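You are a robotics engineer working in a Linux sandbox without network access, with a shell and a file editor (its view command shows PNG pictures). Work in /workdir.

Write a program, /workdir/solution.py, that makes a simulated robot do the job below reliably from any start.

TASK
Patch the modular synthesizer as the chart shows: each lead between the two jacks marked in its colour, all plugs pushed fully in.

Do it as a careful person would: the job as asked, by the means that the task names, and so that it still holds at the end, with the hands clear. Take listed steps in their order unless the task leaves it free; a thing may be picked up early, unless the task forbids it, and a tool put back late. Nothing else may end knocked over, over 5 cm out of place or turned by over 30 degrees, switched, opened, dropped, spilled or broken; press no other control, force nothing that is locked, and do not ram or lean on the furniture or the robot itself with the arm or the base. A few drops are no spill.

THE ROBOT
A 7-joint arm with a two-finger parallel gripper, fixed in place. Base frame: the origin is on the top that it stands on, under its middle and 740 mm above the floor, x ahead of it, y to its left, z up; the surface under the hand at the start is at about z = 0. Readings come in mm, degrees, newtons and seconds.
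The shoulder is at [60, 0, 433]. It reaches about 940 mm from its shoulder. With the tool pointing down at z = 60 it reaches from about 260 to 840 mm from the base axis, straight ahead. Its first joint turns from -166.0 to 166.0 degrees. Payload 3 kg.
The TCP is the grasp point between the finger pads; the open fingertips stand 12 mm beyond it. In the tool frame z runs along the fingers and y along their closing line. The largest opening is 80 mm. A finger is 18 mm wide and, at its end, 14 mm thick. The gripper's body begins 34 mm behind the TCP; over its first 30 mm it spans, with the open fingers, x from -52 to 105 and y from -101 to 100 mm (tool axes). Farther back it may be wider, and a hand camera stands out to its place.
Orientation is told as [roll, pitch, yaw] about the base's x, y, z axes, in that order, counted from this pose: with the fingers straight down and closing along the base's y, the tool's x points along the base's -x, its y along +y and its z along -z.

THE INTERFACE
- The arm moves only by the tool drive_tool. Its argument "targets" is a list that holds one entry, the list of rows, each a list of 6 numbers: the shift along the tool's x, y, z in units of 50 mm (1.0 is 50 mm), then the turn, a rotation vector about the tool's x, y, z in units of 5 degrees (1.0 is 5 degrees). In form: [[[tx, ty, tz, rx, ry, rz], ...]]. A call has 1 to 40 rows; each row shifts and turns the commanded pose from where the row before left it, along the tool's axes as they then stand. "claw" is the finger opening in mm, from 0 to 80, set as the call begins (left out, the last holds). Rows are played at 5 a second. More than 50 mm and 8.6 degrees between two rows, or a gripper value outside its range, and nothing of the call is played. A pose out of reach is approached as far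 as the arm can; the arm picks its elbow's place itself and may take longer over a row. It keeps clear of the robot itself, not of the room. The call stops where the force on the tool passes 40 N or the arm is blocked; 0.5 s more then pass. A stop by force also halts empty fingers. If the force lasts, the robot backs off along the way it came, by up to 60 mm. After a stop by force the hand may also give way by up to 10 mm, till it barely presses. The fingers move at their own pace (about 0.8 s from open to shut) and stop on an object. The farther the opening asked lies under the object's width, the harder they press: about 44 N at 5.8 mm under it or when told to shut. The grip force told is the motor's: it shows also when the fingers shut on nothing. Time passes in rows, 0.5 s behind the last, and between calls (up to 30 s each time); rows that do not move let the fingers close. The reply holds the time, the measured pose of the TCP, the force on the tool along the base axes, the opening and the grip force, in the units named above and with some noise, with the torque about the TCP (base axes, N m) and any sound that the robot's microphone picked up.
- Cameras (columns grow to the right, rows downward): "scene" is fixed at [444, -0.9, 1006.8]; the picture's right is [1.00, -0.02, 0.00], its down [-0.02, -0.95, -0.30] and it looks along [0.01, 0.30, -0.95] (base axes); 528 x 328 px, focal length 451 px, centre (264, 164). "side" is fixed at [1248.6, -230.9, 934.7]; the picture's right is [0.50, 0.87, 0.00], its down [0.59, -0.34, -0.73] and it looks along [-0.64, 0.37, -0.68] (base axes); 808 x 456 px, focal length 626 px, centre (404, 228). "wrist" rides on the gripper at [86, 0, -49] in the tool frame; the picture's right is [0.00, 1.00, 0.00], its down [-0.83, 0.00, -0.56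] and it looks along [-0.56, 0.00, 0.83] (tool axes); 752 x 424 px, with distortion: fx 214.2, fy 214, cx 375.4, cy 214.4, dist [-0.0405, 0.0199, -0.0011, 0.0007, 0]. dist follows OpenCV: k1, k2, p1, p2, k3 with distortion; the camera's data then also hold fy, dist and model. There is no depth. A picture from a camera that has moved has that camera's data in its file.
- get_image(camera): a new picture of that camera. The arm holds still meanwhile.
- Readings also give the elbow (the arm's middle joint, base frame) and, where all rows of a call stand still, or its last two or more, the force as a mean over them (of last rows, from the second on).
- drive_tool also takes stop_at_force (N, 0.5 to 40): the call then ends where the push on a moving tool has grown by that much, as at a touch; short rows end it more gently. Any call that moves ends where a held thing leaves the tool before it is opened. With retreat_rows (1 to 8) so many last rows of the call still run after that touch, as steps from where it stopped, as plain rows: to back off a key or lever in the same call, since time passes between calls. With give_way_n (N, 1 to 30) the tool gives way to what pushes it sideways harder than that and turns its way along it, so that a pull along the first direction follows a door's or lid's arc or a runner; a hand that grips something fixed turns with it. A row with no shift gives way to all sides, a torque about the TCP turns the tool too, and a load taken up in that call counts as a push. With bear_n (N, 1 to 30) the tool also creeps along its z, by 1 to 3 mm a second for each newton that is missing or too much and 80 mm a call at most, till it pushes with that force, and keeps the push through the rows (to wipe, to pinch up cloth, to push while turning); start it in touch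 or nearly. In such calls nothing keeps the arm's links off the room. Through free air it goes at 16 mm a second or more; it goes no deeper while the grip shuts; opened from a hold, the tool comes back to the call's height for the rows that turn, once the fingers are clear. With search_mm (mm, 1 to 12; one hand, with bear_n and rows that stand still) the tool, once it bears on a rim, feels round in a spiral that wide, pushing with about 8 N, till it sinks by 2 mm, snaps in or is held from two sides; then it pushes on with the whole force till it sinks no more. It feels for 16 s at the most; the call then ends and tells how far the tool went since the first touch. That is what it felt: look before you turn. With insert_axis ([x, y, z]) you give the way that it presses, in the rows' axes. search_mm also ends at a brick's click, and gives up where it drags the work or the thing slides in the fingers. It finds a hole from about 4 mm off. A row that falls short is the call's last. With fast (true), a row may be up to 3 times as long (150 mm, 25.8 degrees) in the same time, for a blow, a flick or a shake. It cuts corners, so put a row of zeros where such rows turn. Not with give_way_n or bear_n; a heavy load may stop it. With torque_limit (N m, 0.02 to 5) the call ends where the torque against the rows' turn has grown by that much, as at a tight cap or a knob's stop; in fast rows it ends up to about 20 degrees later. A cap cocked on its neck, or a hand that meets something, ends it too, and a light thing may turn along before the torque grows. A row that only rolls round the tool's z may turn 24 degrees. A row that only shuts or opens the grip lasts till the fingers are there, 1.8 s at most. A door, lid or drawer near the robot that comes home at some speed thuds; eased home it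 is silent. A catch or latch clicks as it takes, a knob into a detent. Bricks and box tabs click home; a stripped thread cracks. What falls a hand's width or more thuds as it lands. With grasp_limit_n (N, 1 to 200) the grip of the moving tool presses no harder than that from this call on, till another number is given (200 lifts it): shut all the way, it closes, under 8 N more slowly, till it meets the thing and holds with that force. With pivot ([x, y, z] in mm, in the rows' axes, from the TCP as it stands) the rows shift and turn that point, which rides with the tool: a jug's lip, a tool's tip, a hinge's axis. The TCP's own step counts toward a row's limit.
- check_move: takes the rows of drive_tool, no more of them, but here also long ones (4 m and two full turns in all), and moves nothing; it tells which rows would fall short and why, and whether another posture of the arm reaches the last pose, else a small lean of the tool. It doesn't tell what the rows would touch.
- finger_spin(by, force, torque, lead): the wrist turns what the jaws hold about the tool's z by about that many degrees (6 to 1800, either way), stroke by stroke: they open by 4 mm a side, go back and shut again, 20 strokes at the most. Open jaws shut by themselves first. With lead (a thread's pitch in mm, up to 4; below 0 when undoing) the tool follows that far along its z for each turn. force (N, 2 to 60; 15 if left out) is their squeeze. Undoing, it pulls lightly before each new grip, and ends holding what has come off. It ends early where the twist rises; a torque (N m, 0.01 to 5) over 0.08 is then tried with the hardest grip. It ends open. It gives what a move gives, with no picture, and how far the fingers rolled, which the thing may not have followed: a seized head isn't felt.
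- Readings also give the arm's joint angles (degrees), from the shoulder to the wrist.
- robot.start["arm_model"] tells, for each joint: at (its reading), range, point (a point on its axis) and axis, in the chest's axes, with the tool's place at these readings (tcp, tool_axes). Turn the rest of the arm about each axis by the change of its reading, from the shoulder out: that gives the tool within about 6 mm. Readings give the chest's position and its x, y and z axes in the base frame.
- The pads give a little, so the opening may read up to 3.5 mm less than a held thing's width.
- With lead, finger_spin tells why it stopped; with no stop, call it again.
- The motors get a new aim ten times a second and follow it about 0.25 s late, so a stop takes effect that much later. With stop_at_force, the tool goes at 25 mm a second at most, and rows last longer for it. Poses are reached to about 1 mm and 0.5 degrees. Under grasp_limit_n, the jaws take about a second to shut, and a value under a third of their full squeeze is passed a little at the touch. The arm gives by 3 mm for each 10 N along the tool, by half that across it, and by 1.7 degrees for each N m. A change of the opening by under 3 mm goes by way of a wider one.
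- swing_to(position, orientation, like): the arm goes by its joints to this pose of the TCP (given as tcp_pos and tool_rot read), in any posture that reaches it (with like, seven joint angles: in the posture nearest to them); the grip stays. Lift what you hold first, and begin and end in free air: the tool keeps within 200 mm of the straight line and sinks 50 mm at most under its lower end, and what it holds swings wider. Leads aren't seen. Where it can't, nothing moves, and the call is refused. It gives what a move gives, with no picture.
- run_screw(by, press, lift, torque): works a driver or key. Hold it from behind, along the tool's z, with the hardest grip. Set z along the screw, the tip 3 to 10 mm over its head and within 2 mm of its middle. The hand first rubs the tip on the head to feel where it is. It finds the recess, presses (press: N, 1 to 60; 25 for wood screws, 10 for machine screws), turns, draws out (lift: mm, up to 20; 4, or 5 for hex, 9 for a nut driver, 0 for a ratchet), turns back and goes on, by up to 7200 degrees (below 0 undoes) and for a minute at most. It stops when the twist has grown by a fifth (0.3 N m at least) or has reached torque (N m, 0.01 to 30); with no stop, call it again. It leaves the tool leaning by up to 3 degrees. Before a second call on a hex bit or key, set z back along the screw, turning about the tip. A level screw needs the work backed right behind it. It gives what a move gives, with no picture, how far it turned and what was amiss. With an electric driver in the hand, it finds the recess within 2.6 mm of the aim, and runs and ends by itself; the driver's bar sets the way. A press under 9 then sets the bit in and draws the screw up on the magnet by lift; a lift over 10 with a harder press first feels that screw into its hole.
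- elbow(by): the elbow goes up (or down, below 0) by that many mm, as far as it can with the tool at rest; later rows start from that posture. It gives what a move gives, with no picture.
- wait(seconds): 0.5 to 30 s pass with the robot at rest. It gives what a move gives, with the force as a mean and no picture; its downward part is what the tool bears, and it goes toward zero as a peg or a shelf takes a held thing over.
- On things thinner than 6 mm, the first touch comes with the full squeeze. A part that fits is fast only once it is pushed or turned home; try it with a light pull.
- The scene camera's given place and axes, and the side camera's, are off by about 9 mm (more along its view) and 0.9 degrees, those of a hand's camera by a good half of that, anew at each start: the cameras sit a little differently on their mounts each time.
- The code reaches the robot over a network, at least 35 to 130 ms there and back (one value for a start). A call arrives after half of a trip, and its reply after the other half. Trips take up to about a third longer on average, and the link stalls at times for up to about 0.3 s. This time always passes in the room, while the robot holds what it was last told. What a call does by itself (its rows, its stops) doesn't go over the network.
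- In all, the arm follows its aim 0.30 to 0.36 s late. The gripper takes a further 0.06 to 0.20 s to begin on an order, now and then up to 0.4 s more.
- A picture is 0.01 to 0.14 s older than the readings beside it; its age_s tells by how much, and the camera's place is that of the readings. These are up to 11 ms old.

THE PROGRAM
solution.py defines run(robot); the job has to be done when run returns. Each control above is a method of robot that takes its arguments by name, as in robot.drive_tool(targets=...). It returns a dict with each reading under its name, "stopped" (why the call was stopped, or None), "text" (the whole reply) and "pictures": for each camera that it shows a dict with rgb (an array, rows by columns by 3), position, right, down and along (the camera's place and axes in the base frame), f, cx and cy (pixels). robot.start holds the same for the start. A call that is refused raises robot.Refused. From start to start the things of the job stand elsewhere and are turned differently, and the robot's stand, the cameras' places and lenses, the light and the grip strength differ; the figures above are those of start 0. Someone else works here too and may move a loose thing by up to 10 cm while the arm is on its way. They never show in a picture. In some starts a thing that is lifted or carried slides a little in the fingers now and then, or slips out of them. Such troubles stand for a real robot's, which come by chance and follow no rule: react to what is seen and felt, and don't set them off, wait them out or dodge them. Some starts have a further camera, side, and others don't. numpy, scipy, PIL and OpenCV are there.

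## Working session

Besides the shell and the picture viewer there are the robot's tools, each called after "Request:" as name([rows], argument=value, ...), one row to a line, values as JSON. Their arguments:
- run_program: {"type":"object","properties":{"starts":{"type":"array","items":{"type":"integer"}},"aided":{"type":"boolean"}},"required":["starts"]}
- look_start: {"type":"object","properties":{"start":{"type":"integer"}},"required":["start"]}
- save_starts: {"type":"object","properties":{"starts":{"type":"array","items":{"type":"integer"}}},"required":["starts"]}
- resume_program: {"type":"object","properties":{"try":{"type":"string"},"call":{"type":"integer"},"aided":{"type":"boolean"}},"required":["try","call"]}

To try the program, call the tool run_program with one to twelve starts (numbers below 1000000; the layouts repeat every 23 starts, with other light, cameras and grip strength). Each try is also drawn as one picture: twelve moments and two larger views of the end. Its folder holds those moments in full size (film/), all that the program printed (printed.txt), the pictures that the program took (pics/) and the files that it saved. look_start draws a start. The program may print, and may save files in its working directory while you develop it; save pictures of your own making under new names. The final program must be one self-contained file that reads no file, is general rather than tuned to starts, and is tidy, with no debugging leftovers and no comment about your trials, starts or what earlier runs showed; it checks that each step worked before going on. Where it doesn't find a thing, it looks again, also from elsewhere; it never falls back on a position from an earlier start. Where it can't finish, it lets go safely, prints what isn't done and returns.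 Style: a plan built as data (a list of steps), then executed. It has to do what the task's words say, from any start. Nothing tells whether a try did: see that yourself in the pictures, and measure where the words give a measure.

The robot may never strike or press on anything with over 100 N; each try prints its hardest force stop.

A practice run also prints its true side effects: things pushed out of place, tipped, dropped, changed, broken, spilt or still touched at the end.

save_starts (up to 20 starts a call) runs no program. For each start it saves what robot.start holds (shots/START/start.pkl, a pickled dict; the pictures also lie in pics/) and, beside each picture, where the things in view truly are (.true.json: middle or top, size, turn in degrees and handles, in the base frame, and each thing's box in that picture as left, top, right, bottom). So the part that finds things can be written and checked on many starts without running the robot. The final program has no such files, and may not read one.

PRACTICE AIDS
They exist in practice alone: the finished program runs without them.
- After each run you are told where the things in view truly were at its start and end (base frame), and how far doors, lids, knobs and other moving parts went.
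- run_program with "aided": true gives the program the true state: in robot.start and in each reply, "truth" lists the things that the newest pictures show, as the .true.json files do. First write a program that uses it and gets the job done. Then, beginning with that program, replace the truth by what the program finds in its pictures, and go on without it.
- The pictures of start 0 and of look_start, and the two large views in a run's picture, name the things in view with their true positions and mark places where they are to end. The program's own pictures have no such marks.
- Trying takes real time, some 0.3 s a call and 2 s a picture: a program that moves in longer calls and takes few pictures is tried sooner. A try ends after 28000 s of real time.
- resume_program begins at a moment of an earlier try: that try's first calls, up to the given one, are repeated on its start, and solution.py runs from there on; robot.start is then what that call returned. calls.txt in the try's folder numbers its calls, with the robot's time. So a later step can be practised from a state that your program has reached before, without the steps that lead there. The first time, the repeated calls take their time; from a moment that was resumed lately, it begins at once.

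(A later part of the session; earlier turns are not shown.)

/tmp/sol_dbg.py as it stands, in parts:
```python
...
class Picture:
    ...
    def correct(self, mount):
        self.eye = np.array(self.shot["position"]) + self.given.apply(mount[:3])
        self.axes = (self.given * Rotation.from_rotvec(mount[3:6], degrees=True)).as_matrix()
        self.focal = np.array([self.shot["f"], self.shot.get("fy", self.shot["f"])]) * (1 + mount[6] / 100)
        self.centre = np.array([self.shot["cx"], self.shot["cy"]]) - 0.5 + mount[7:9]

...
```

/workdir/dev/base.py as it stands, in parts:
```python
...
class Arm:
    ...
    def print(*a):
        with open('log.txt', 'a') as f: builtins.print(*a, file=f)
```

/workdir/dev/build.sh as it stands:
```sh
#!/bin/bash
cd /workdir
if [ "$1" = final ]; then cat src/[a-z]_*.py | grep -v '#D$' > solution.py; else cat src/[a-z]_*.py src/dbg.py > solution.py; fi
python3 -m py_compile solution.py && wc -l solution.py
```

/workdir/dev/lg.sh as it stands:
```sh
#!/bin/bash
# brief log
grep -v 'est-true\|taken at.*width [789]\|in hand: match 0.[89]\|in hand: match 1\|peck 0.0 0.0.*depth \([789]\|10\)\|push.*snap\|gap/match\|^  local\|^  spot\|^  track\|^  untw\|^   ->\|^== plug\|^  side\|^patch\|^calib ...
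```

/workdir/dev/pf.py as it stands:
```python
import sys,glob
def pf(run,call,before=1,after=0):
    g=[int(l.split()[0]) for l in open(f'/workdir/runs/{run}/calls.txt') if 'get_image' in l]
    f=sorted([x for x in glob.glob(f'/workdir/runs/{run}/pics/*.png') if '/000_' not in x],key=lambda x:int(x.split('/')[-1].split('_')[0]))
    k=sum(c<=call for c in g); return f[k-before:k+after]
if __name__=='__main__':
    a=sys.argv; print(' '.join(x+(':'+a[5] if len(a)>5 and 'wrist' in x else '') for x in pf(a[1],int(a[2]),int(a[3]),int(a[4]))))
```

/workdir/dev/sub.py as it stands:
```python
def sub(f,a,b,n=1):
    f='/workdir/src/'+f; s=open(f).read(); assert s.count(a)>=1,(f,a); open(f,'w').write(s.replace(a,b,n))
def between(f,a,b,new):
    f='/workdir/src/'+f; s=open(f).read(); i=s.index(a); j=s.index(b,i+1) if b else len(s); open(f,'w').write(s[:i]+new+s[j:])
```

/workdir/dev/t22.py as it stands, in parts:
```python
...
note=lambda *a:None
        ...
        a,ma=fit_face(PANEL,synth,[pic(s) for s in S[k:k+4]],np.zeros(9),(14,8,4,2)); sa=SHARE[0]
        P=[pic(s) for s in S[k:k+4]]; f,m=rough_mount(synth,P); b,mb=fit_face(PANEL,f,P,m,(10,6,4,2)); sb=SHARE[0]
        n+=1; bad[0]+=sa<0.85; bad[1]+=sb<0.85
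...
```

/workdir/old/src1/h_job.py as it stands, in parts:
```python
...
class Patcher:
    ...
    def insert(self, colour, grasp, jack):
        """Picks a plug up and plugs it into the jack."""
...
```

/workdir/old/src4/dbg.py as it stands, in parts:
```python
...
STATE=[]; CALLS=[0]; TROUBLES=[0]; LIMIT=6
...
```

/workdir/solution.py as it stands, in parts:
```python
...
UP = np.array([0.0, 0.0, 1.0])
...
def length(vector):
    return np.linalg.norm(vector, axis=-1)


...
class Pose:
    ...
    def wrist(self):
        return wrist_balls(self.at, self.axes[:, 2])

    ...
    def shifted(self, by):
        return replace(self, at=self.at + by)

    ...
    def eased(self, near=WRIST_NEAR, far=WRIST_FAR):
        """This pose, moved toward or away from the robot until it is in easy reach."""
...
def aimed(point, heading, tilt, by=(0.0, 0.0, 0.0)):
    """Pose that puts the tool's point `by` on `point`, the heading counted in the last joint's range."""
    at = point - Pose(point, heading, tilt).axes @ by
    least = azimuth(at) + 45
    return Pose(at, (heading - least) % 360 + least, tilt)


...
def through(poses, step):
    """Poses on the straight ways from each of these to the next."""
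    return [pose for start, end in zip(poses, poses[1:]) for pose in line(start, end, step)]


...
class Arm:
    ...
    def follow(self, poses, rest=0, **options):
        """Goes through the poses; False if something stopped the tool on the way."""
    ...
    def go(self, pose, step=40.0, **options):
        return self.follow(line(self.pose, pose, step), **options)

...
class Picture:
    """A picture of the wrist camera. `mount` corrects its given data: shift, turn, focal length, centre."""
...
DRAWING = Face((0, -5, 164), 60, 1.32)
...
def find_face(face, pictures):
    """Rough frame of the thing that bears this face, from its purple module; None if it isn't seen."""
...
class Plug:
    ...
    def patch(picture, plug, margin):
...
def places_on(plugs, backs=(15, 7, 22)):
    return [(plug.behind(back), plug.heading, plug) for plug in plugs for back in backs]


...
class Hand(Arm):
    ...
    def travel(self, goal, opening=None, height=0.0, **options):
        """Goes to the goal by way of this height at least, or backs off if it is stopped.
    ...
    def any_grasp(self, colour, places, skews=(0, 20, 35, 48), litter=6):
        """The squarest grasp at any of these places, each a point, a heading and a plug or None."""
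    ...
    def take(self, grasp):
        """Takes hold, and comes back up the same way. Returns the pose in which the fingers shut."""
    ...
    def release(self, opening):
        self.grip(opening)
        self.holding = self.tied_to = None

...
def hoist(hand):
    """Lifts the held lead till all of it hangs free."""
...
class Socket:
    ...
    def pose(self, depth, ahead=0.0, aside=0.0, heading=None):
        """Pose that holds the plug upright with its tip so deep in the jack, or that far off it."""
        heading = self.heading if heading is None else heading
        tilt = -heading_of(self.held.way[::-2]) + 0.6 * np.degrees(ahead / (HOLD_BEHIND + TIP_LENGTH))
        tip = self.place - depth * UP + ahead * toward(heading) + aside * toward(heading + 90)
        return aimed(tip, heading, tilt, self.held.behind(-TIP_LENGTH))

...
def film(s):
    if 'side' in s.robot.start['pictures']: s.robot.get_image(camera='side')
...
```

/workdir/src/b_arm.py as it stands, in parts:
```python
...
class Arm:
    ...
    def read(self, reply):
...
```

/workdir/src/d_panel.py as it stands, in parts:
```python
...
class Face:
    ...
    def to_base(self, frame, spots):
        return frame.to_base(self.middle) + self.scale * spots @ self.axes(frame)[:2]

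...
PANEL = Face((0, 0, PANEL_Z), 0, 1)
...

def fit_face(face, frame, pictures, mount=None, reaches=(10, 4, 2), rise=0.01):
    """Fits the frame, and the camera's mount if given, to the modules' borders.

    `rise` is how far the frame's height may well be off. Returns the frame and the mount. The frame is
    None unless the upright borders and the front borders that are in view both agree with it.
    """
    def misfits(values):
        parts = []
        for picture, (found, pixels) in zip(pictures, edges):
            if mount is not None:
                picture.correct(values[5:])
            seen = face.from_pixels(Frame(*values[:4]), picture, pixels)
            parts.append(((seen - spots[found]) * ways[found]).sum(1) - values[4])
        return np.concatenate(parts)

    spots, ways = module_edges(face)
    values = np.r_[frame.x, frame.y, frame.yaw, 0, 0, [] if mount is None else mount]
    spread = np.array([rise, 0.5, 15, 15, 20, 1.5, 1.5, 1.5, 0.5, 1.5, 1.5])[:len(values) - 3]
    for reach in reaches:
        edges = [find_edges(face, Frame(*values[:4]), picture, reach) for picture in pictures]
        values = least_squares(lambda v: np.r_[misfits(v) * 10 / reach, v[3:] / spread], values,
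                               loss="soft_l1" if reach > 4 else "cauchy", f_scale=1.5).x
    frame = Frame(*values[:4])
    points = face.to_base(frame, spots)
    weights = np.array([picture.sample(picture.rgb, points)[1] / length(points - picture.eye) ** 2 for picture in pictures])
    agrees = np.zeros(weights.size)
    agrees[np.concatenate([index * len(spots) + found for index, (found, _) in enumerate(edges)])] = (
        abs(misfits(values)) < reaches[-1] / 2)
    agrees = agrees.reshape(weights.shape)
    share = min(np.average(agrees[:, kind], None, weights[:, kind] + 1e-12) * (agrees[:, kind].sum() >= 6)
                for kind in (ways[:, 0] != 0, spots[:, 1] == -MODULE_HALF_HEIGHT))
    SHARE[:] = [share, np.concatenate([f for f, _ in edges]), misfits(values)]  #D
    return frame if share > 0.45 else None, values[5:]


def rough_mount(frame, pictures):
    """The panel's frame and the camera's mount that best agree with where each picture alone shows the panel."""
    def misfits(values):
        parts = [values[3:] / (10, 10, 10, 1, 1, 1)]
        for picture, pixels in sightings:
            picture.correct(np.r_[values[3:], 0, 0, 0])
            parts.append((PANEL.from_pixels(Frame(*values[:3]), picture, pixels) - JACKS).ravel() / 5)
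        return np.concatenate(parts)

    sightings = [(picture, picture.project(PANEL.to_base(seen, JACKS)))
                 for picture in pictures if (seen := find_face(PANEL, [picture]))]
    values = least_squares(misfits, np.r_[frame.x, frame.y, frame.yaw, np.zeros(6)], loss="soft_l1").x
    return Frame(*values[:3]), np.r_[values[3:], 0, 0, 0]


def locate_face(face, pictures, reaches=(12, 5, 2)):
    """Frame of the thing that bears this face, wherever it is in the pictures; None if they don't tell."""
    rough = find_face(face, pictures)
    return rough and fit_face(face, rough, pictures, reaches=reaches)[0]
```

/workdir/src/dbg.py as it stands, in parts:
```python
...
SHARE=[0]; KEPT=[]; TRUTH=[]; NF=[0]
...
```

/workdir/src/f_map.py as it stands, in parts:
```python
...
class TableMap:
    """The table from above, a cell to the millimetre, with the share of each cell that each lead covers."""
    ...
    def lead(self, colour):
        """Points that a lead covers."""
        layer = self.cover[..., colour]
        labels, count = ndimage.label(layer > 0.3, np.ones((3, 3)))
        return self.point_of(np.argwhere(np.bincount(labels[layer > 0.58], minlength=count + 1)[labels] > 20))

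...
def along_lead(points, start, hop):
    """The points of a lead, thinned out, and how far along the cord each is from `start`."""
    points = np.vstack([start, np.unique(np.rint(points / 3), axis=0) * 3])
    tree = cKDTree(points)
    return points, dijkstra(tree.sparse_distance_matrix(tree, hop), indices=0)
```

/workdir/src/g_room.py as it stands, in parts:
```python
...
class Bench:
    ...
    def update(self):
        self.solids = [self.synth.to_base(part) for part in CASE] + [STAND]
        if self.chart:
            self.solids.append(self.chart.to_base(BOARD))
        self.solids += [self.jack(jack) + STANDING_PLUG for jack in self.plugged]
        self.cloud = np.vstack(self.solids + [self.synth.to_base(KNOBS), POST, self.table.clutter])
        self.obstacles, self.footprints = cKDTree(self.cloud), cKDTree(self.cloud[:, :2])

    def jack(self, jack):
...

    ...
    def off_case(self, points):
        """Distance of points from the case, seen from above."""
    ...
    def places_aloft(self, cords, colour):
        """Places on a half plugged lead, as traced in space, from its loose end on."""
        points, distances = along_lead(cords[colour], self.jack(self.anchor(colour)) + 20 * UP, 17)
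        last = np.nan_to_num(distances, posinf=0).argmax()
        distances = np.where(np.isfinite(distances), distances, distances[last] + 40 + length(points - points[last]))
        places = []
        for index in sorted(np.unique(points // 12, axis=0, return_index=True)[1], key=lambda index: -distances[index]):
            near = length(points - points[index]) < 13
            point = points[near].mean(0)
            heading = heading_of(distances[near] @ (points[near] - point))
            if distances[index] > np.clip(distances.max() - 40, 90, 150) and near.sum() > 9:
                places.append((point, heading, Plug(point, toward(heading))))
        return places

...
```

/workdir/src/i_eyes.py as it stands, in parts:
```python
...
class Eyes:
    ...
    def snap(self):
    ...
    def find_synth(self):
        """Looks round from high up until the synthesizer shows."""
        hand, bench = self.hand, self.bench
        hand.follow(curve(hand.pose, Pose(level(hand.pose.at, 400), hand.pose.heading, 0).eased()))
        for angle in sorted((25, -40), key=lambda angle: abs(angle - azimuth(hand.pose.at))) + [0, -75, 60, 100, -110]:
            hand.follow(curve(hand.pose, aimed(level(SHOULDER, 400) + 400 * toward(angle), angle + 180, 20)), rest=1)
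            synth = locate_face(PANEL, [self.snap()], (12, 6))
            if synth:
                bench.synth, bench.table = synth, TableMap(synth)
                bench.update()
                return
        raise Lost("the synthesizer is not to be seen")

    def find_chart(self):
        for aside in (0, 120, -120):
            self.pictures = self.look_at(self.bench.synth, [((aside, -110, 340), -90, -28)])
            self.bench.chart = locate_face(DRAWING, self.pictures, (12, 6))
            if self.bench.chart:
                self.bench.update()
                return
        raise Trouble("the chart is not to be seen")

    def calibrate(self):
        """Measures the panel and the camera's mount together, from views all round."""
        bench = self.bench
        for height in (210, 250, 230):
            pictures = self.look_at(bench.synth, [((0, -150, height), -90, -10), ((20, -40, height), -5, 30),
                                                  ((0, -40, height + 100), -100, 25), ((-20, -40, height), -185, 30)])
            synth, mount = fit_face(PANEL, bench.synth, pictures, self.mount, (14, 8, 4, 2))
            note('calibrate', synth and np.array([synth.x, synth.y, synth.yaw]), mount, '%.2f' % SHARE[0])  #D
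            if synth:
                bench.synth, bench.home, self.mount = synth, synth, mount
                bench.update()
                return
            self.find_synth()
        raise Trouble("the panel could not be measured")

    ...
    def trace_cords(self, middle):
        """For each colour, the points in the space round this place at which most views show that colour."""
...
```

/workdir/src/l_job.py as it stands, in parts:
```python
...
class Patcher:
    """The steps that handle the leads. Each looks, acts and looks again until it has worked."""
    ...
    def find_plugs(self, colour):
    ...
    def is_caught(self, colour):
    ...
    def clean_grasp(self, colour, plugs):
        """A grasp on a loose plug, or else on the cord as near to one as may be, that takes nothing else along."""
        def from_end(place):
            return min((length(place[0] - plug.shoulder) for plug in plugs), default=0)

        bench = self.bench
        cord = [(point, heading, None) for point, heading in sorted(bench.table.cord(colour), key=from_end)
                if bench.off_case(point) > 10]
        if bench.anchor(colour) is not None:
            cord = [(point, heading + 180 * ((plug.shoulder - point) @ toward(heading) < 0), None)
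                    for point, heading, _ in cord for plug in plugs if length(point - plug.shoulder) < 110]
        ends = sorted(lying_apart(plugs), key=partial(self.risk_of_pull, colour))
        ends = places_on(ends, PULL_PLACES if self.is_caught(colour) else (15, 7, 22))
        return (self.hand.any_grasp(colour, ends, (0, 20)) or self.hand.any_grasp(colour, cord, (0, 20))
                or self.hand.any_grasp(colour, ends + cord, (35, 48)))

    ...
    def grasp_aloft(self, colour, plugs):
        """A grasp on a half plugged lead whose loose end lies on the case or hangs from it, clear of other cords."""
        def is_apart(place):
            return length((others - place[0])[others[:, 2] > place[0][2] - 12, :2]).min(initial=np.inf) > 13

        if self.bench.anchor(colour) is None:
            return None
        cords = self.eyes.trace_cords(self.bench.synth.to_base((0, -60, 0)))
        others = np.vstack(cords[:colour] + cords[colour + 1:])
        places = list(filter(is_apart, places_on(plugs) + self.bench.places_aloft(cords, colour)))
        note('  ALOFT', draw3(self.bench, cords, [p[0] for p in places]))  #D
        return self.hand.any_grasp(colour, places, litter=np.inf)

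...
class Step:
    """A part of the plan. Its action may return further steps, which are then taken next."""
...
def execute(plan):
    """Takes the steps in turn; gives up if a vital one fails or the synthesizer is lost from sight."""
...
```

View /workdir/v/a.png

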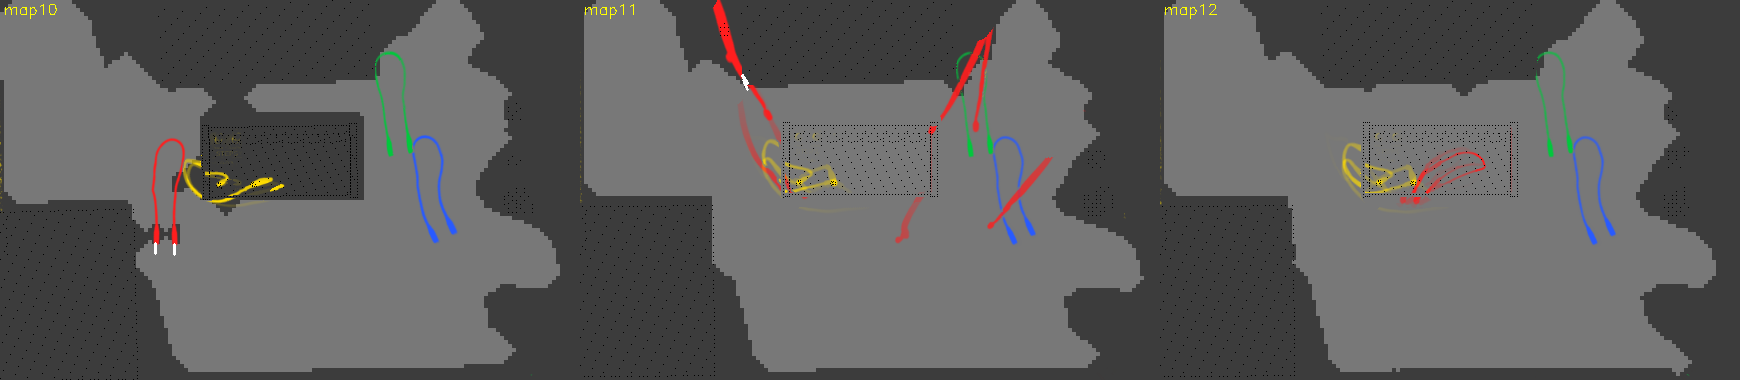

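View /workdir/v/b.png

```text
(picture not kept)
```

```bash
cd /workdir && sed -n '/map10/,/map12/p' runs/037_start107/log.txt | cut -c1-200
```

```text
red open [3, 6] [([-213, -162, 5], 2, 0), ([-250, -160, 5], -2, 0)] t=512 call=290 map10
  grasp red cord [-199.   37.   -0.] turn 180 tilt 35 litter 6
  taken at [ 0.3 -0.4  0. ] z 15.3 width 0.6
  track [[294.0, -296.0], [134.0, -190.0], [-40.0, -270.0]] cost 0
  full survey
red open [3, 6] [([-224, 153, 10], -145, 0), ([-233, 158, 4], 25, 0)] t=584 call=330 map11
  grasp red cord [240. 139.  -0.] turn 0 tilt 18 litter 6
  taken at [-0.5  2.3  3.7] z 18.2 width 2.6
  pull at [-160.  -64.    0.] from z 300, 147 20 past 69
  track [[-55.0, -235.0], [85.0, -349.0], [200.0, -210.0]] cost 0
  forces 106:0 120:0 135:0 147:0 161:0 175:0 190:0 203:0 218:0 231:0 246:0 260:0 274:0 289:0 298:0 337:0 369:0 404:0 441:0 475:0
  full survey
red open [3, 6] [] t=711 call=392 map12
```

```bash
cd /workdir && sed -n '/^def along_lead/,$p' src/f_map.py; cat > /tmp/e.py <<'E'
exec(open('/workdir/dev/sub.py').read())
between('d_panel.py','def rough_mount(','def locate_face(','''def fit_mount(frame, pictures):
    """The panel's frame and the camera's mount, fitted from several first guesses; None if no fit is close."""
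    for shift in sorted(product((0, -14, 14), repeat=3), key=length):
        fitted, mount = fit_face(PANEL, frame, pictures, np.r_[shift, np.zeros(6)], (14, 8, 4, 2), least=0.8)
        if fitted and abs(mount[6:]).max() < 3:
            return fitted, mount
    return None


''')
sub('d_panel.py','rise=0.01):','rise=0.01, least=0.45):')
sub('d_panel.py','share > 0.45','share > least')
sub('d_panel.py','''    None unless the upright borders and the front borders that are in view both agree with it.''','''    None unless the `least` share of the upright borders in view, and of the front ones, agrees with it.''')
sub('d_panel.py','''    for reach in reaches:
        edges =''','''    for picture in pictures if mount is not None else ():
        picture.correct(mount)
    for reach in reaches:
        edges =''')
between('i_eyes.py','            synth, mount = fit_face(PANEL, bench.synth, pictures, self.mount','                bench.update()','''            if fit := fit_mount(bench.synth, pictures):
                bench.synth, self.mount = fit
                bench.home = bench.synth
                note('calibrate', np.array([bench.synth.x, bench.synth.y, bench.synth.yaw]), self.mount, '%.2f' % SHARE[0])  #D
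''')
s=open('/workdir/dev/t22.py').read()
s=s.replace("f,m=rough_mount(synth,P); b,mb=fit_face(PANEL,f,P,m,(10,6,4,2)); sb=SHARE[0]","t=time.time(); b,mb=fit_mount(synth,P) or (0,0); sb=SHARE[0]*bool(b); m=[round(time.time()-t,1)]")
open('/workdir/dev/t22.py','w').write(s)
E
python3 /tmp/e.py; dev/build.sh
(timeout 550 python3 dev/t22.py 037 1 > /tmp/a.txt 2>&1 &  timeout 550 python3 dev/t22.py 035 2 > /tmp/b.txt 2>&1; wait); cat /tmp/a.txt /tmp/b.txt;  grep -h "^calibrate" runs/0{2[5-9],3[0-9]}_*/log.txt | sed 's/.*\] \[//; s/\].*//' | python3 -c "
import sys,numpy as np
a=np.loadtxt(sys.stdin); a=a[abs(a[:,8])<10]; print(a.std(0).round(1), abs(a).max(0))"
```

```text
def along_lead(points, start, hop):
    """The points of a lead, thinned out, and how far along the cord each is from `start`."""
    points = np.vstack([start, np.unique(np.rint(points / 3), axis=0) * 3])
    tree = cKDTree(points)
    return points, dijkstra(tree.sparse_distance_matrix(tree, hop), indices=0)


2151 solution.py
037_start101 0.38 0.99 [3.0] [20.5 12.3 -1.2  0.6  0.   0.4 -0.1  0.3 -0.7]
037_start101 0.26 0.00 [38.5] 0
037_start104 first look False True [-1. -4.  7.] [ 0.1 -1.1 -0.8]
037_start105 0.62 0.99 [4.6] [ -0.5 -10.   -6.1  -0.3   0.9   1.2  -0.4  -0.5   0.3]
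037_start106 0.26 0.00 [41.1] 0
037_start107 0.38 0.99 [32.9] [ 1.1  9.9 13.4 -1.3 -0.1  0.1 -0.3 -0.7 -0.2]
037_start109 0.67 0.99 [4.0] [  3.8 -10.8 -14.1  -0.4   0.5   0.4   0.    0.8  -0. ]
037_start109 0.30 0.99 [5.1] [  9.1  -9.7 -13.4  -0.5   0.5   0.3   0.    0.8   0. ]
037_start109 0.31 0.00 [42.9] 0
037_start110 0.46 0.95 [4.3] [ 8.5  2.8 18.1 -0.2  0.1 -0.4  0.1 -0.6 -0. ]
037_start110 first look True False [  8.7 -24.4   0.4] [-1.1  0.8  0.1]
037_start110 0.30 0.95 [14.2] [-7.3 28.   4.2  1.1 -1.   0.4  0.1 -0.6 -0. ]
35 [np.int64(10), np.int64(3)]
/035_start69 0.32 0.99 [6.1] [  7.2  -5.  -18.1   1.    1.2   0.9  -0.   -0.6  -0. ]
/035_start71 first look True False [-6.9 -9.7 -5.1] [ 0.7 -0.2  0.9]
/035_start71 0.39 0.99 [22.3] [11.1 10.1  7.3 -0.8  0.1 -1.4 -0.3 -0.4 -0.6]
/035_start71 0.30 0.99 [13.7] [20.8 -9.9 -7.   0.8 -0.1 -1.3 -0.3 -0.4 -0.6]
/035_start73 first look True False [-13.8 -21.9  10.8] [ 0.1  1.1 -0. ]
/035_start73 0.36 0.00 [40.7] 0
/035_start78 0.44 0.99 [33.6] [-11.7   6.   -3.3   0.5  -1.4   0.2  -0.3   0.1  -1.2]
/035_start86 0.40 0.99 [20.0] [-11.2  -9.4   8.1   0.3   0.9  -1.2  -0.4   0.9  -0.7]
/035_start87 first look True False [-1.6 -6.4  5.1] [ 1.4  0.1 -0.8]
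/035_start89 0.31 0.00 [45.8] 0
/035_start89 0.38 0.98 [4.1] [-9.5  2.1  5.1 -0.5 -0.5 -0.2  0.   0.   0.3]
36 [np.int64(8), np.int64(2)]
[3.9 3.9 6.6 0.4 0.3 0.4 0.2 0.5 0.4] [10.   9.3 14.6  0.9  0.7  0.8  0.7  1.   1.7]
```

```bash
cd /workdir && cat > dev/t23.py <<'E'
import sys,glob,json,re
exec(open('/workdir/solution.py').read())
note=lambda *a:None
def load(f):
    d=json.load(open(f[:-3]+'json')); d['rgb']=cv2.imread(f)[...,::-1]; return d
rng=np.random.default_rng(int(sys.argv[2])); n=0
for r in sorted(glob.glob('/workdir/runs/%s_*'%sys.argv[1])):
    fs=sorted([x for x in glob.glob(r+'/pics/*wrist.png') if '/000_' not in x],key=lambda x:int(x.split('/')[-1].split('_')[0]))[:12]
    S=[load(f) for f in fs]; k=next(i for i,s in enumerate(S) if s['position'][2]<300)
    for trial in range(8):
        sh=rng.normal(0,7,3)*(trial>0); tu=rng.normal(0,0.6,3)*(trial>0)
        def pic(s):
            R=Rotation.from_matrix(np.column_stack([s['right'],s['down'],s['along']])); M=(R*Rotation.from_rotvec(tu,degrees=True)).as_matrix()
            return Picture(dict(s,position=s['position']+R.apply(sh),right=M[:,0],down=M[:,1],along=M[:,2]),80,np.zeros(9))
        for nm,face,p in (('panel',PANEL,pic(S[k-2])),('chart',DRAWING,pic(S[k-1]))):
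            rough=find_face(face,[p]); n+=1
            if not rough: print(r[-9:],nm,k,trial,'no rough'); continue
            out=[]
            for reaches,rise in (((12,6),.01),((12,6),10),((16,10,6),10)):
                fit_face(face,rough,[p],None,reaches,rise); out.append(round(SHARE[0],2))
            if min(out)<0.55: print(r[-9:],nm,k,trial,np.array([rough.x,rough.y,rough.yaw]),*out,flush=True)
print(n)
E
(timeout 550 python3 dev/t23.py 037 1 > /tmp/a.txt 2>&1 &  timeout 550 python3 dev/t23.py 035 2 > /tmp/b.txt 2>&1; wait); cat /tmp/a.txt /tmp/b.txt
```

```text
_start100 chart 2 5 [290.9 550.5   3.7] 0.0 0.43 0.43
_start100 chart 2 6 [318.9 554.5   5.1] 0.0 0.43 0.47
_start102 panel 2 1 [404.8 289.4  -5.7] 0.49 0.68 0.68
_start102 chart 2 7 [380.7 598.7  -3.8] 0.44 0.5 0.69
_start104 panel 2 1 [439.4 325.2  19.5] 0.28 0.78 0.78
_start104 chart 2 1 [458.2 622.4   8.8] 0.5 0.37 0.53
_start104 panel 2 6 [445.7 324.9  21.9] 0.51 0.79 0.79
_start105 panel 2 6 [547.8 -91.6 -64.1] 0.49 0.67 0.67
_start107 panel 2 6 [453.8 321.4  -1.7] 0.49 0.73 0.69
_start108 panel 2 5 [ 288.7 -304.2  -92. ] 0.49 0.69 0.69
_start108 panel 2 7 [ 286.6 -280.1  -91.5] 0.49 0.69 0.69
_start109 panel 2 6 [316.4 287.5  15.5] 0.54 0.67 0.67
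_start110 panel 2 3 [ 198.7 -303.9  -87.6] 0.49 0.85 0.85
_start111 chart 2 1 [525.9 565.6   8.9] 0.52 0.66 0.91
_start111 chart 2 3 [546.7 618.2   3.9] 0.51 0.0 0.44
_start111 chart 2 4 [542.7 605.5   3. ] 0.0 0.0 0.83
192
5_start64 panel 2 1 [ 227.2 -310.   -88.4] 0.49 0.69 0.69
5_start64 panel 2 2 [ 217.4 -303.6  -88.4] 0.49 0.69 0.69
5_start64 panel 2 3 [ 218.7 -298.8  -88.9] 0.49 0.69 0.69
5_start64 chart 2 3 [ 543.8 -327.6 -101.7] 0.5 0.38 1.0
5_start64 panel 2 4 [ 225.3 -328.   -88.5] 0.49 0.88 0.88
5_start64 panel 2 5 [ 224.8 -298.5  -88.9] 0.49 0.69 0.69
5_start64 chart 2 7 [ 532.1 -337.3 -102.6] 0.57 0.38 0.63
5_start69 panel 2 1 [442.4 343.   -2.4] 0.51 0.69 0.69
5_start69 chart 2 3 [376.1 623.5  -0.2] 0.5 0.37 0.87
5_start73 panel 3 5 [442.8 280.7  -1. ] 0.49 0.7 0.7
5_start74 panel 2 2 [456.3 338.1  11.4] 0.41 0.74 0.78
5_start74 panel 2 7 [451.2 320.3  12.3] 0.49 0.78 0.78
5_start74 chart 2 7 no rough
5_start75 panel 2 6 [452.7 277.1  -0.1] 0.49 0.7 0.7
5_start77 panel 2 1 [465.8 261.6  -9. ] 0.27 0.73 0.73
5_start77 panel 2 3 [447.1 252.4  -8.9] 0.49 0.69 0.69
5_start77 panel 2 5 [464.2 272.   -8.3] 0.0 0.69 0.69
5_start78 panel 2 5 [453.  297.6  -0.6] 0.49 0.7 0.7
5_start78 chart 2 5 [438.2 611.9   2.3] 0.38 0.97 0.94
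5_start85 chart 2 2 [ 568.8 -227.3  -84.7] 0.5 0.38 0.37
5_start85 panel 2 4 [ 269.5 -299.4  -90.7] 0.49 0.73 0.73
5_start85 panel 2 5 [ 260.6 -296.1  -95.8] 0.32 0.36 0.77
5_start86 chart 2 3 [416.2 626.9   6.8] 0.62 0.28 0.42
5_start86 panel 2 4 [310.6 287.9  13.6] 0.51 0.67 0.67
5_start86 chart 2 6 [395.1 607.4   9.1] 0.52 0.38 0.0
192
```

```bash
cd /workdir && cat > /tmp/e.py <<'E'
exec(open('/workdir/dev/sub.py').read())
sub('d_panel.py','def locate_face(face, pictures, reaches=(12, 5, 2)):','def locate_face(face, pictures, reaches=(12, 5, 2), **leeway):')
sub('d_panel.py','reaches=reaches)[0]','reaches=reaches, **leeway)[0]')
sub('i_eyes.py','locate_face(PANEL, [self.snap()], (12, 6))','locate_face(PANEL, [self.snap()], (16, 10, 6), rise=10)')
sub('i_eyes.py','locate_face(DRAWING, self.pictures, (12, 6))','locate_face(DRAWING, self.pictures, (16, 10, 6), rise=10, least=0.3)')
sub('i_eyes.py','''                bench.synth, bench.table = synth, TableMap(synth)''','''                bench.synth = replace(synth, z=0.0)
                bench.table = TableMap(bench.synth)''')
between('g_room.py','''        """Places on a half plugged lead, as traced''','''        last = np.nan_to_num''','''        """Places on a lead, as traced in space, from a loose end on."""
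        cord, anchor = cords[colour], self.anchor(colour)
        root = min(cord, key=UP.dot, default=UP) if anchor is None else self.jack(anchor) + 20 * UP
        points, distances = along_lead(cord, root, 17)
''')
sub('l_job.py','''        """A grasp on a half plugged lead whose loose end lies on the case or hangs from it, clear of other cords."""''','''        """A grasp on a lead whose loose end lies on the case or hangs from it, clear of other cords."""''')
sub('l_job.py','''        if self.bench.anchor(colour) is None:
            return None
        cords = self.eyes.trace_cords(self.bench.synth.to_base((0, -60, 0)))''','''        bench = self.bench
        if bench.anchor(colour) is None and sum(bench.off_case(bench.table.lead(colour)) == 0) < 150 and plugs:
            return None
        cords = self.eyes.trace_cords(bench.synth.to_base((0, -60, 0)))''')
sub('l_job.py','places_on(plugs) + self.bench.places_aloft','places_on(plugs) + bench.places_aloft')
E
python3 /tmp/e.py; sed -n '/def add_leads/,/^def along_lead/p' src/f_map.py | tail -n +12; dev/build.sh; cat >> solution.py <<'E'

def _run(robot):
    patcher = Patcher(robot); STATE.append(patcher); eyes = patcher.eyes; b = patcher.bench; hand = patcher.hand
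    def drop():
        c = next(c for c in (1, 2, 3, 0) if not patcher.is_caught(c))
        plugs = patcher.find_plugs(c)
        cord = sorted(b.table.cord(c), key=lambda p: -length(p[0] - plugs[0].shoulder))
        hand.take(hand.any_grasp(c, [(p, h, None) for p, h in cord]))
        hoist(hand)
        hand.travel(aimed(b.synth.to_base((-40, -100, 300)), b.front + 40, 0).eased())
        hand.follow(through([hand.pose] + [aimed(b.synth.to_base(p), b.front + 40, 0).eased() for p in ((-40, -100, 240), (20, -30, 190), (80, -5, 80))], 10))
        hand.release(30); hand.go(hand.pose.shifted(60 * UP), 10); film(hand)
        return [Step("free", patcher.free, (c,)), Step("plug", patcher.plug, (c, b.patch[c][1]))]
    execute([Step("a", eyes.find_synth), Step("b", eyes.find_chart), Step("c", eyes.calibrate), Step("d", eyes.read_chart), Step("s", eyes.survey),
             Step("drop", drop), Step("home", patcher.hand.go_home)])
LIMIT=4
E
```

```text
            weights += weight
        seen = weights > 3e-4
        cover, saturation = np.dsplit(total / np.maximum(weights, 3e-4)[..., None], [-1])
        broad = cv2.dilate(cv2.erode(cv2.GaussianBlur(cover, None, 2), np.ones((25, 25))), np.ones((41, 41)))
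        tinted = cv2.dilate(cv2.erode(saturation[..., 0] * ~on_synth, np.ones((41, 41))), np.ones((61, 61))) > 0.25
        self.cover[seen] = (cover * (cover > 2.2 * broad) * ~tinted[..., None])[seen]

    def expect(self, colour, track):
        """Draws a lead along the track where it has been put, until pictures show better."""
        layer = np.zeros(self.inland.shape, np.float32)
        cv2.polylines(layer, [(self.frame.from_base(track)[:, :2] - self.LOW).astype(np.int32)], False, 1, 4)
        self.cover[..., colour] = layer

    def add_clutter(self, pictures, solids):
        """Finds how far the table goes, and the room that other things on it take up."""
        voxels = self.points[::8, ::8, None] + np.arange(4, 170, 12)[:, None] * UP
        views, solid, plain = np.zeros((3,) + voxels.shape[:3])
        for picture in pictures:
            thick = cv2.morphologyEx(picture.saturation, cv2.MORPH_OPEN, np.ones((11, 11)))
            beside_solids = cv2.erode(picture.outside(solids), np.ones((9, 9)))
            values, shows = picture.sample(np.dstack([thick, beside_solids]), voxels)
            shows &= values[..., 1] > 0.9
            views += shows
            solid += shows & (values[..., 0] > 0.18)
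            plain += shows & (values[..., 0] < 0.11)
        grey = plain[..., 0] > 0.8 * np.maximum(views[..., 0], 2)
        labels, count = ndimage.label(ndimage.binary_opening(grey, iterations=3))
        if not count:
            raise Trouble("the table is not to be seen")
        table = ndimage.binary_fill_holes(labels == 1 + np.bincount(labels.ravel())[1:].argmax())
        self.inland = 8 * np.kron(ndimage.distance_transform_edt(np.pad(table, 1))[1:-1, 1:-1], np.ones((8, 8)))
        behind_edge = table.astype(np.uint8)
        behind_edge[len(table) // 2:] = 1
        cv2.fillConvexPoly(behind_edge, cv2.convexHull(cv2.findNonZero(behind_edge)), 1)
        taken = np.cumprod((views > 0) & (solid == views), 2) * cv2.erode(behind_edge, np.ones((7, 7)))[..., None] > 0
        self.clutter = voxels[taken & ndimage.binary_opening(taken[..., 1], np.ones((3, 3)))[..., None]] + 8 * UP

    def lead(self, colour):
        """Points that a lead covers."""
        layer = self.cover[..., colour]
        labels, count = ndimage.label(layer > 0.3, np.ones((3, 3)))
        return self.point_of(np.argwhere(np.bincount(labels[layer > 0.58], minlength=count + 1)[labels] > 20))

    def plugs(self, colour):
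        """Rough places of the plugs of one colour, the likeliest first."""
        layer = self.cover[..., colour]
        thick = np.argwhere(cv2.GaussianBlur(layer, None, 3)[::2, ::2] > 0.6) * 2
        if not len(thick):
            return []
        middles = self.point_of(thick[::len(thick) // 1000 + 1])
        ways = np.array([toward(heading) for heading in range(0, 360, 8)])

        def mean(along, across):
            spots = [step * ways + side * np.cross(UP, ways) for step in along for side in across]
            return self.at(layer, middles[:, None, None] + np.array(spots)).mean(1)

        scores = (mean((-9, -4, 1, 6, 10), (-3.2, 0, 3.2)) - 0.7 * mean((15, 18, 22), (-3, 0, 3))
                  - 0.7 * mean((-9, 0, 9), (-7.5, 7.5)) + 0.3 * mean((-16, -20, -24), (0,))
                  - 0.3 * mean((-20, -24), (-5, 5)))
        plugs = []
        while scores.max() > 0.7 and len(plugs) < 5:
            middle, way = np.unravel_index(scores.argmax(), scores.shape)
            plugs.append(Plug(middles[middle] + ways[way] * BODY_LENGTH / 2, ways[way]))
            apart = middles - middles[middle]
            scores[(abs(apart @ ways[way]) < 25) & (length(np.cross(apart, ways[way])) < 8)] = 0
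        return plugs

    def cord(self, colour, spacing=12):
        """Places where one cord runs alone and fairly straight, each with its heading."""
        points = self.lead(colour)
        places = []
        for point in points[np.unique(points // spacing, axis=0, return_index=True)[1]]:
            point = points[length(points - point) < 8].mean(0)
            spread, axes = np.linalg.eigh(np.cov(points[length(points - point) < 13, :2].T, bias=True))
            if spread[0] < 5.5 and spread[1] > 42:
                places.append((point, heading_of(axes[:, 1])))
        return places

    def overlap(self, upper, lower):
        """How much of the one lead lies across a break in the other."""
        points = self.lead(upper)
        ways = np.array([toward(heading) for heading in range(0, 180, 10)])
        around = points[:, None, None] + np.multiply.outer([-12, -8, 8, 12], ways)
        return int((self.at(self.cover[..., lower], around).min(1).max(1, initial=0) > 0.4).sum())


def along_lead(points, start, hop):
2155 solution.py
```

Request:
run_program(starts=[107,109,13], aided=true)

```text
start 107: the program ran to its end; ended at 308 s after 184 calls; force stops 0; side effects: none; picture: runs/038_start107/film.png
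truly, at the start (base frame, mm): yellow patch lead middle [288.0, 220.0, 2.0]; yellow plug middle [317.0, 107.0, 5.0], turned -156.0 degrees; yellow plug middle [353.0, 123.0, 5.0], turned -156.0 degrees; blue patch lead middle [737.0, 265.0, 2.0]; blue plug middle [743.0, 145.0, 5.0], turned -156.0 degrees; blue plug middle [779.0, 162.0, 5.0], turned -156.0 degrees; red patch lead middle [205.0, 274.0, 2.0]; red plug middle [185.0, 158.0, 5.0], turned -180.0 degrees; red plug middle [225.0, 159.0, 5.0], turned -180.0 degrees; green patch lead middle [669.0, 438.0, 2.0]; green plug middle [661.0, 320.0, 5.0], turned -173.0 degrees; green plug middle [700.0, 326.0, 5.0], turned -173.0 degrees
truly, at the end (base frame, mm): yellow patch lead middle [288.0, 220.0, 2.0]; yellow plug middle [317.0, 107.0, 5.0], turned -156.0 degrees; yellow plug middle [353.0, 123.0, 5.0], turned -156.0 degrees; blue patch lead middle [438.0, 207.0, 36.0]; blue plug middle [457.0, 264.0, 63.0], turned -5.0 degrees; blue plug middle [569.0, 118.0, 5.0], turned 46.0 degrees; red patch lead middle [205.0, 274.0, 2.0]; red plug middle [185.0, 158.0, 5.0], turned -180.0 degrees; red plug middle [225.0, 159.0, 5.0], turned -180.0 degrees; green patch lead middle [669.0, 438.0, 2.0]; green plug middle [661.0, 320.0, 5.0], turned -173.0 degrees; green plug middle [699.0, 326.0, 5.0], turned -174.0 degrees; modular synthesizer middle [441.0, 310.0, 34.0], turned -2.0 degrees

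start 109: the program ran to its end; ended at 340 s after 189 calls; force stops 0; side effects: none; picture: runs/038_start109/film.png
truly, at the start (base frame, mm): yellow patch lead middle [249.0, 179.0, 12.0]; yellow plug middle [154.0, 112.0, 5.0], turned 156.0 degrees; yellow plug middle [189.0, 95.0, 5.0], turned 156.0 degrees; blue patch lead middle [545.0, 223.0, 2.0]; blue plug middle [507.0, 112.0, 5.0], turned 171.0 degrees; blue plug middle [546.0, 106.0, 5.0], turned 171.0 degrees; red patch lead middle [72.0, 393.0, 2.0]; red plug middle [-14.0, 314.0, 5.0], turned 143.0 degrees; red plug middle [17.0, 289.0, 5.0], turned 143.0 degrees; green patch lead middle [407.0, 233.0, 2.0]; green plug middle [381.0, 119.0, 5.0], turned 178.0 degrees; green plug middle [422.0, 117.0, 5.0], turned 177.0 degrees; modular synthesizer middle [297.0, 299.0, 34.0], turned 15.0 degrees; patch chart middle [411.0, 550.0, 133.0], turned 8.0 degrees
truly, at the end (base frame, mm): yellow patch lead middle [424.0, 182.0, 9.0]; yellow plug middle [590.0, 276.0, 5.0], turned -75.0 degrees; yellow plug middle [326.0, 84.0, 5.0], turned -158.0 degrees; blue patch lead middle [375.0, 240.0, 66.0]; blue plug middle [326.0, 259.0, 64.0], turned 4.0 degrees; blue plug middle [389.0, 93.0, 7.0], turned 174.0 degrees; green patch lead middle [407.0, 233.0, 2.0]; green plug middle [381.0, 119.0, 5.0], turned 178.0 degrees; green plug middle [422.0, 117.0, 5.0], turned 178.0 degrees; orange block middle [760.0, 212.0, 30.0], turned 5.0 degrees

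start 13: the program ran to its end; ended at 355 s after 202 calls; force stops 0; side effects: none; picture: runs/038_start13/film.png
truly, at the start (base frame, mm): yellow patch lead middle [376.0, -51.0, 2.0]; yellow plug middle [264.0, -84.0, 5.0], turned 116.0 degrees; yellow plug middle [281.0, -120.0, 5.0], turned 116.0 degrees; blue patch lead middle [672.0, -330.0, 2.0]; blue plug middle [567.0, -384.0, 5.0], turned 153.0 degrees; blue plug middle [603.0, -402.0, 5.0], turned 153.0 degrees; red patch lead middle [338.0, 37.0, 2.0]; red plug middle [221.0, 30.0, 5.0], turned 103.0 degrees; red plug middle [230.0, -9.0, 5.0], turned 103.0 degrees; green patch lead middle [760.0, -189.0, 2.0]; green plug middle [669.0, -263.0, 5.0], turned 139.0 degrees; green plug middle [699.0, -289.0, 5.0], turned 139.0 degrees; patch chart middle [676.0, 110.0, 133.0], turned -43.0 degrees; modular synthesizer middle [535.0, -106.0, 34.0], turned -64.0 degrees
truly, at the end (base frame, mm): yellow patch lead middle [376.0, -51.0, 2.0]; yellow plug middle [264.0, -84.0, 5.0], turned 116.0 degrees; yellow plug middle [281.0, -120.0, 5.0], turned 116.0 degrees; blue patch lead middle [427.0, -159.0, 43.0]; blue plug middle [301.0, -266.0, 5.0], turned -70.0 degrees; blue plug middle [502.0, -142.0, 64.0], turned -73.0 degrees; red patch lead middle [338.0, 37.0, 2.0]; red plug middle [221.0, 30.0, 5.0], turned 103.0 degrees; red plug middle [230.0, -9.0, 5.0], turned 103.0 degrees; green patch lead middle [760.0, -189.0, 2.0]; green plug middle [669.0, -263.0, 5.0], turned 139.0 degrees; green plug middle [699.0, -288.0, 5.0], turned 137.0 degrees; modular synthesizer middle [535.0, -106.0, 34.0], turned -64.0 degrees
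```

```bash
cd /workdir && for s in 107 109 13; do echo "--- $s"; grep calibrate runs/038_start$s/log.txt; dev/lg.sh 038_start$s 130 | grep -v -E "peck|forces" | head -24; done
```

```text
--- 107
calibrate [440.4 310.6  -1.5] [ 1.2 -0.6  3.8 -0.3 -0.2  0.1 -0.3 -0.8 -0.4] 0.99
== a
== b
== c
== d
== s
== drop
blue open [1,4] [([311,-165,4],26,0),([347,-148,4],26,0)] t=48 c39 map01
 grasp blue cord [291 45 -0.] turn 0 tilt 0
 taken at [ 0.6 -2 0.2] z 12.5 width 2.3
 no way False [710.9 164.1 214.1] 194 28 [678.3 259.4 216.4] 203 28 
blue open [1,4] [([-50,-106,4],-79,0),([-46,-128,5],-82,0)] t=103 c67 map02
 ALOFT air03
 grasp blue plug [135 -67 61.] turn 0 tilt 0 litter inf
 taken at [-0.1 0.4 2.9] z 68.2 width 0.1
 TROUBLE the fingers missed the lead t=138 c91
blue open [1,4] [([-52,-119,5],-110,0),([-57,-103,6],-91,0)] t=153 c103 map04
 grasp blue cord [ 148 -107 0.] turn 0 tilt 18
 taken at [-0.1 -0.1 0.1] z 14.6 width 1.9
 pull at [123 -74 0.] from z 95,0 20 past 0
blue open [1,4] [([153,-222,6],106,0),([138,-147,6],121,0)] t=237 c142 map05
blue open [1,4] [([154,-222,5],106,0),([138,-147,5],121,0)] t=243 c148 map06
 leaning skew 27 44.0
 leaning skew 27 44.0
 heard snap call 179
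--- 109
calibrate [297.1 298.7  14.5] [  3.8 -10.8 -14.1  -0.4   0.5   0.3   0.    0.8  -0. ] 0.99
== a
== b
== c
== d
== s
== drop
blue open [1,4] [([152,-243,4],-24,-2),([188,-259,5],-23,0)] t=50 c39 map01
 grasp blue cord [258 -63 -0.] turn 0 tilt 0
 taken at [-0.4 -0.9 0.3] z 12.6 width 2.0
 SWING refused [564.9 205.9 579 ] it found no way there; nothing moved
blue open [1,4] [([-39,-125,4],4,0),([-17,-131,7],38,-3)] t=104 c67 map02
 grasp yellow cord [ 0 -115 -0.] turn 0 tilt 0
 TROUBLE the hand met something above the lead t=116 c71
blue open [1,4] [([-57,-118,6],-76,-2),([-31,-142,5],-35,0)] t=130 c83 map03
 grasp yellow cord [ -95 -133 -0.] turn -48 tilt 46
 taken at [ 0.3 -0.9 -0.1] z 15.0 width 1.5
blue open [1,4] [([-55,-118,5],-91,0),([-43,-153,6],-53,0)] t=188 c108 map04
 grasp blue plug [ -38 -149 7.] turn 20 tilt 0
 pull at [138 -77 0.] from z 185,0 45 past 77
blue open [1,4] [([-6,-296,6],-113,0),([307,-235,5],142,0)] t=276 c150 map05
blue open [1,4] [([-6,-296,6],-113,0),([306,-235,5],144,0)] t=281 c156 map06
 heard snap call 184
== home
END [4] t=340 c189 cpu 23
--- 13
calibrate [ 535.4 -106.7  -64.1] [ 0.5 -5.   6.1 -0.5  0.2 -0.2 -0.1 -0.3 -0.7] 0.97
== a
== b
== c
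== d
== s
== drop
blue open [1,4] [([270,-100,4],38,0),([302,-75,5],37,0)] t=47 c39 map01
 grasp blue cord [261 107 0.] turn 0 tilt 0
 taken at [ 0.3 -0.4 0.1] z 12.4 width 2.9
blue open [1,4] [([-38,-89,4],-100,0)] t=96 c64 map02
 grasp blue cord [ -0 -142 0.] turn -20 tilt 35
 taken at [-1.6 0.4 0.3] z 15.6 width 2.2
 pull at [119 -73 0.] from z 131,0 35 past 0
 full survey
 heard thud call 113
blue open [1,4] [([156,181,5],-112,0)] t=198 c120 map03
 grasp blue plug [171 176 5.] turn 180 tilt 18
 pull at [157 -44 0.] from z 220,0 -15 past 0
blue open [1,4] [([67,-295,5],-113,0),([346,-103,4],134,0)] t=288 c161 map04
blue open [1,4] [([67,-294,4],-113,0),([346,-102,4],134,0)] t=294 c167 map05
 heard snap call 197
== home
END [4] t=355 c202 cpu 13
```

```bash
cd /workdir && sed -n '85,114p' runs/038_start13/calls.txt | tr '\n' ';'; echo; python3 - <<'E'
import sys; sys.path.insert(0,'dev')
from pf import pf
import cv2,numpy as np
fs=pf('038_start13',113,4,0)+pf('037_start107',330,7,0)[:2]
ims=[cv2.resize(cv2.imread(f)[120:400,180:600],None,fx=1.6,fy=1.6) for f in fs]
cv2.imwrite('v/a.png',np.vstack([np.hstack(ims[i:i+3]) for i in (0,3)]))
E
```

```text
85 149.9 s drive_tool;86 152.6 s drive_tool;87 152.9 s check_move;88 155.2 s drive_tool;89 155.3 s check_move;90 155.4 s check_move;91 158.2 s drive_tool;92 161.1 s drive_tool;93 166.1 s drive_tool;94 168.5 s drive_tool;95 170.5 s drive_tool;96 171.8 s drive_tool;97 171.9 s check_move;98 176.4 s drive_tool;99 176.5 s get_image;100 176.7 s check_move;101 179.4 s drive_tool;102 179.5 s get_image;103 179.6 s check_move;104 181.8 s drive_tool;105 181.9 s get_image;106 182.6 s check_move;107 186.2 s drive_tool;108 186.3 s get_image;109 186.4 s check_move;110 188.8 s drive_tool;111 188.9 s get_image;112 189.1 s check_move;113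 192.6 s drive_tool;114 192.7 s get_image;
```

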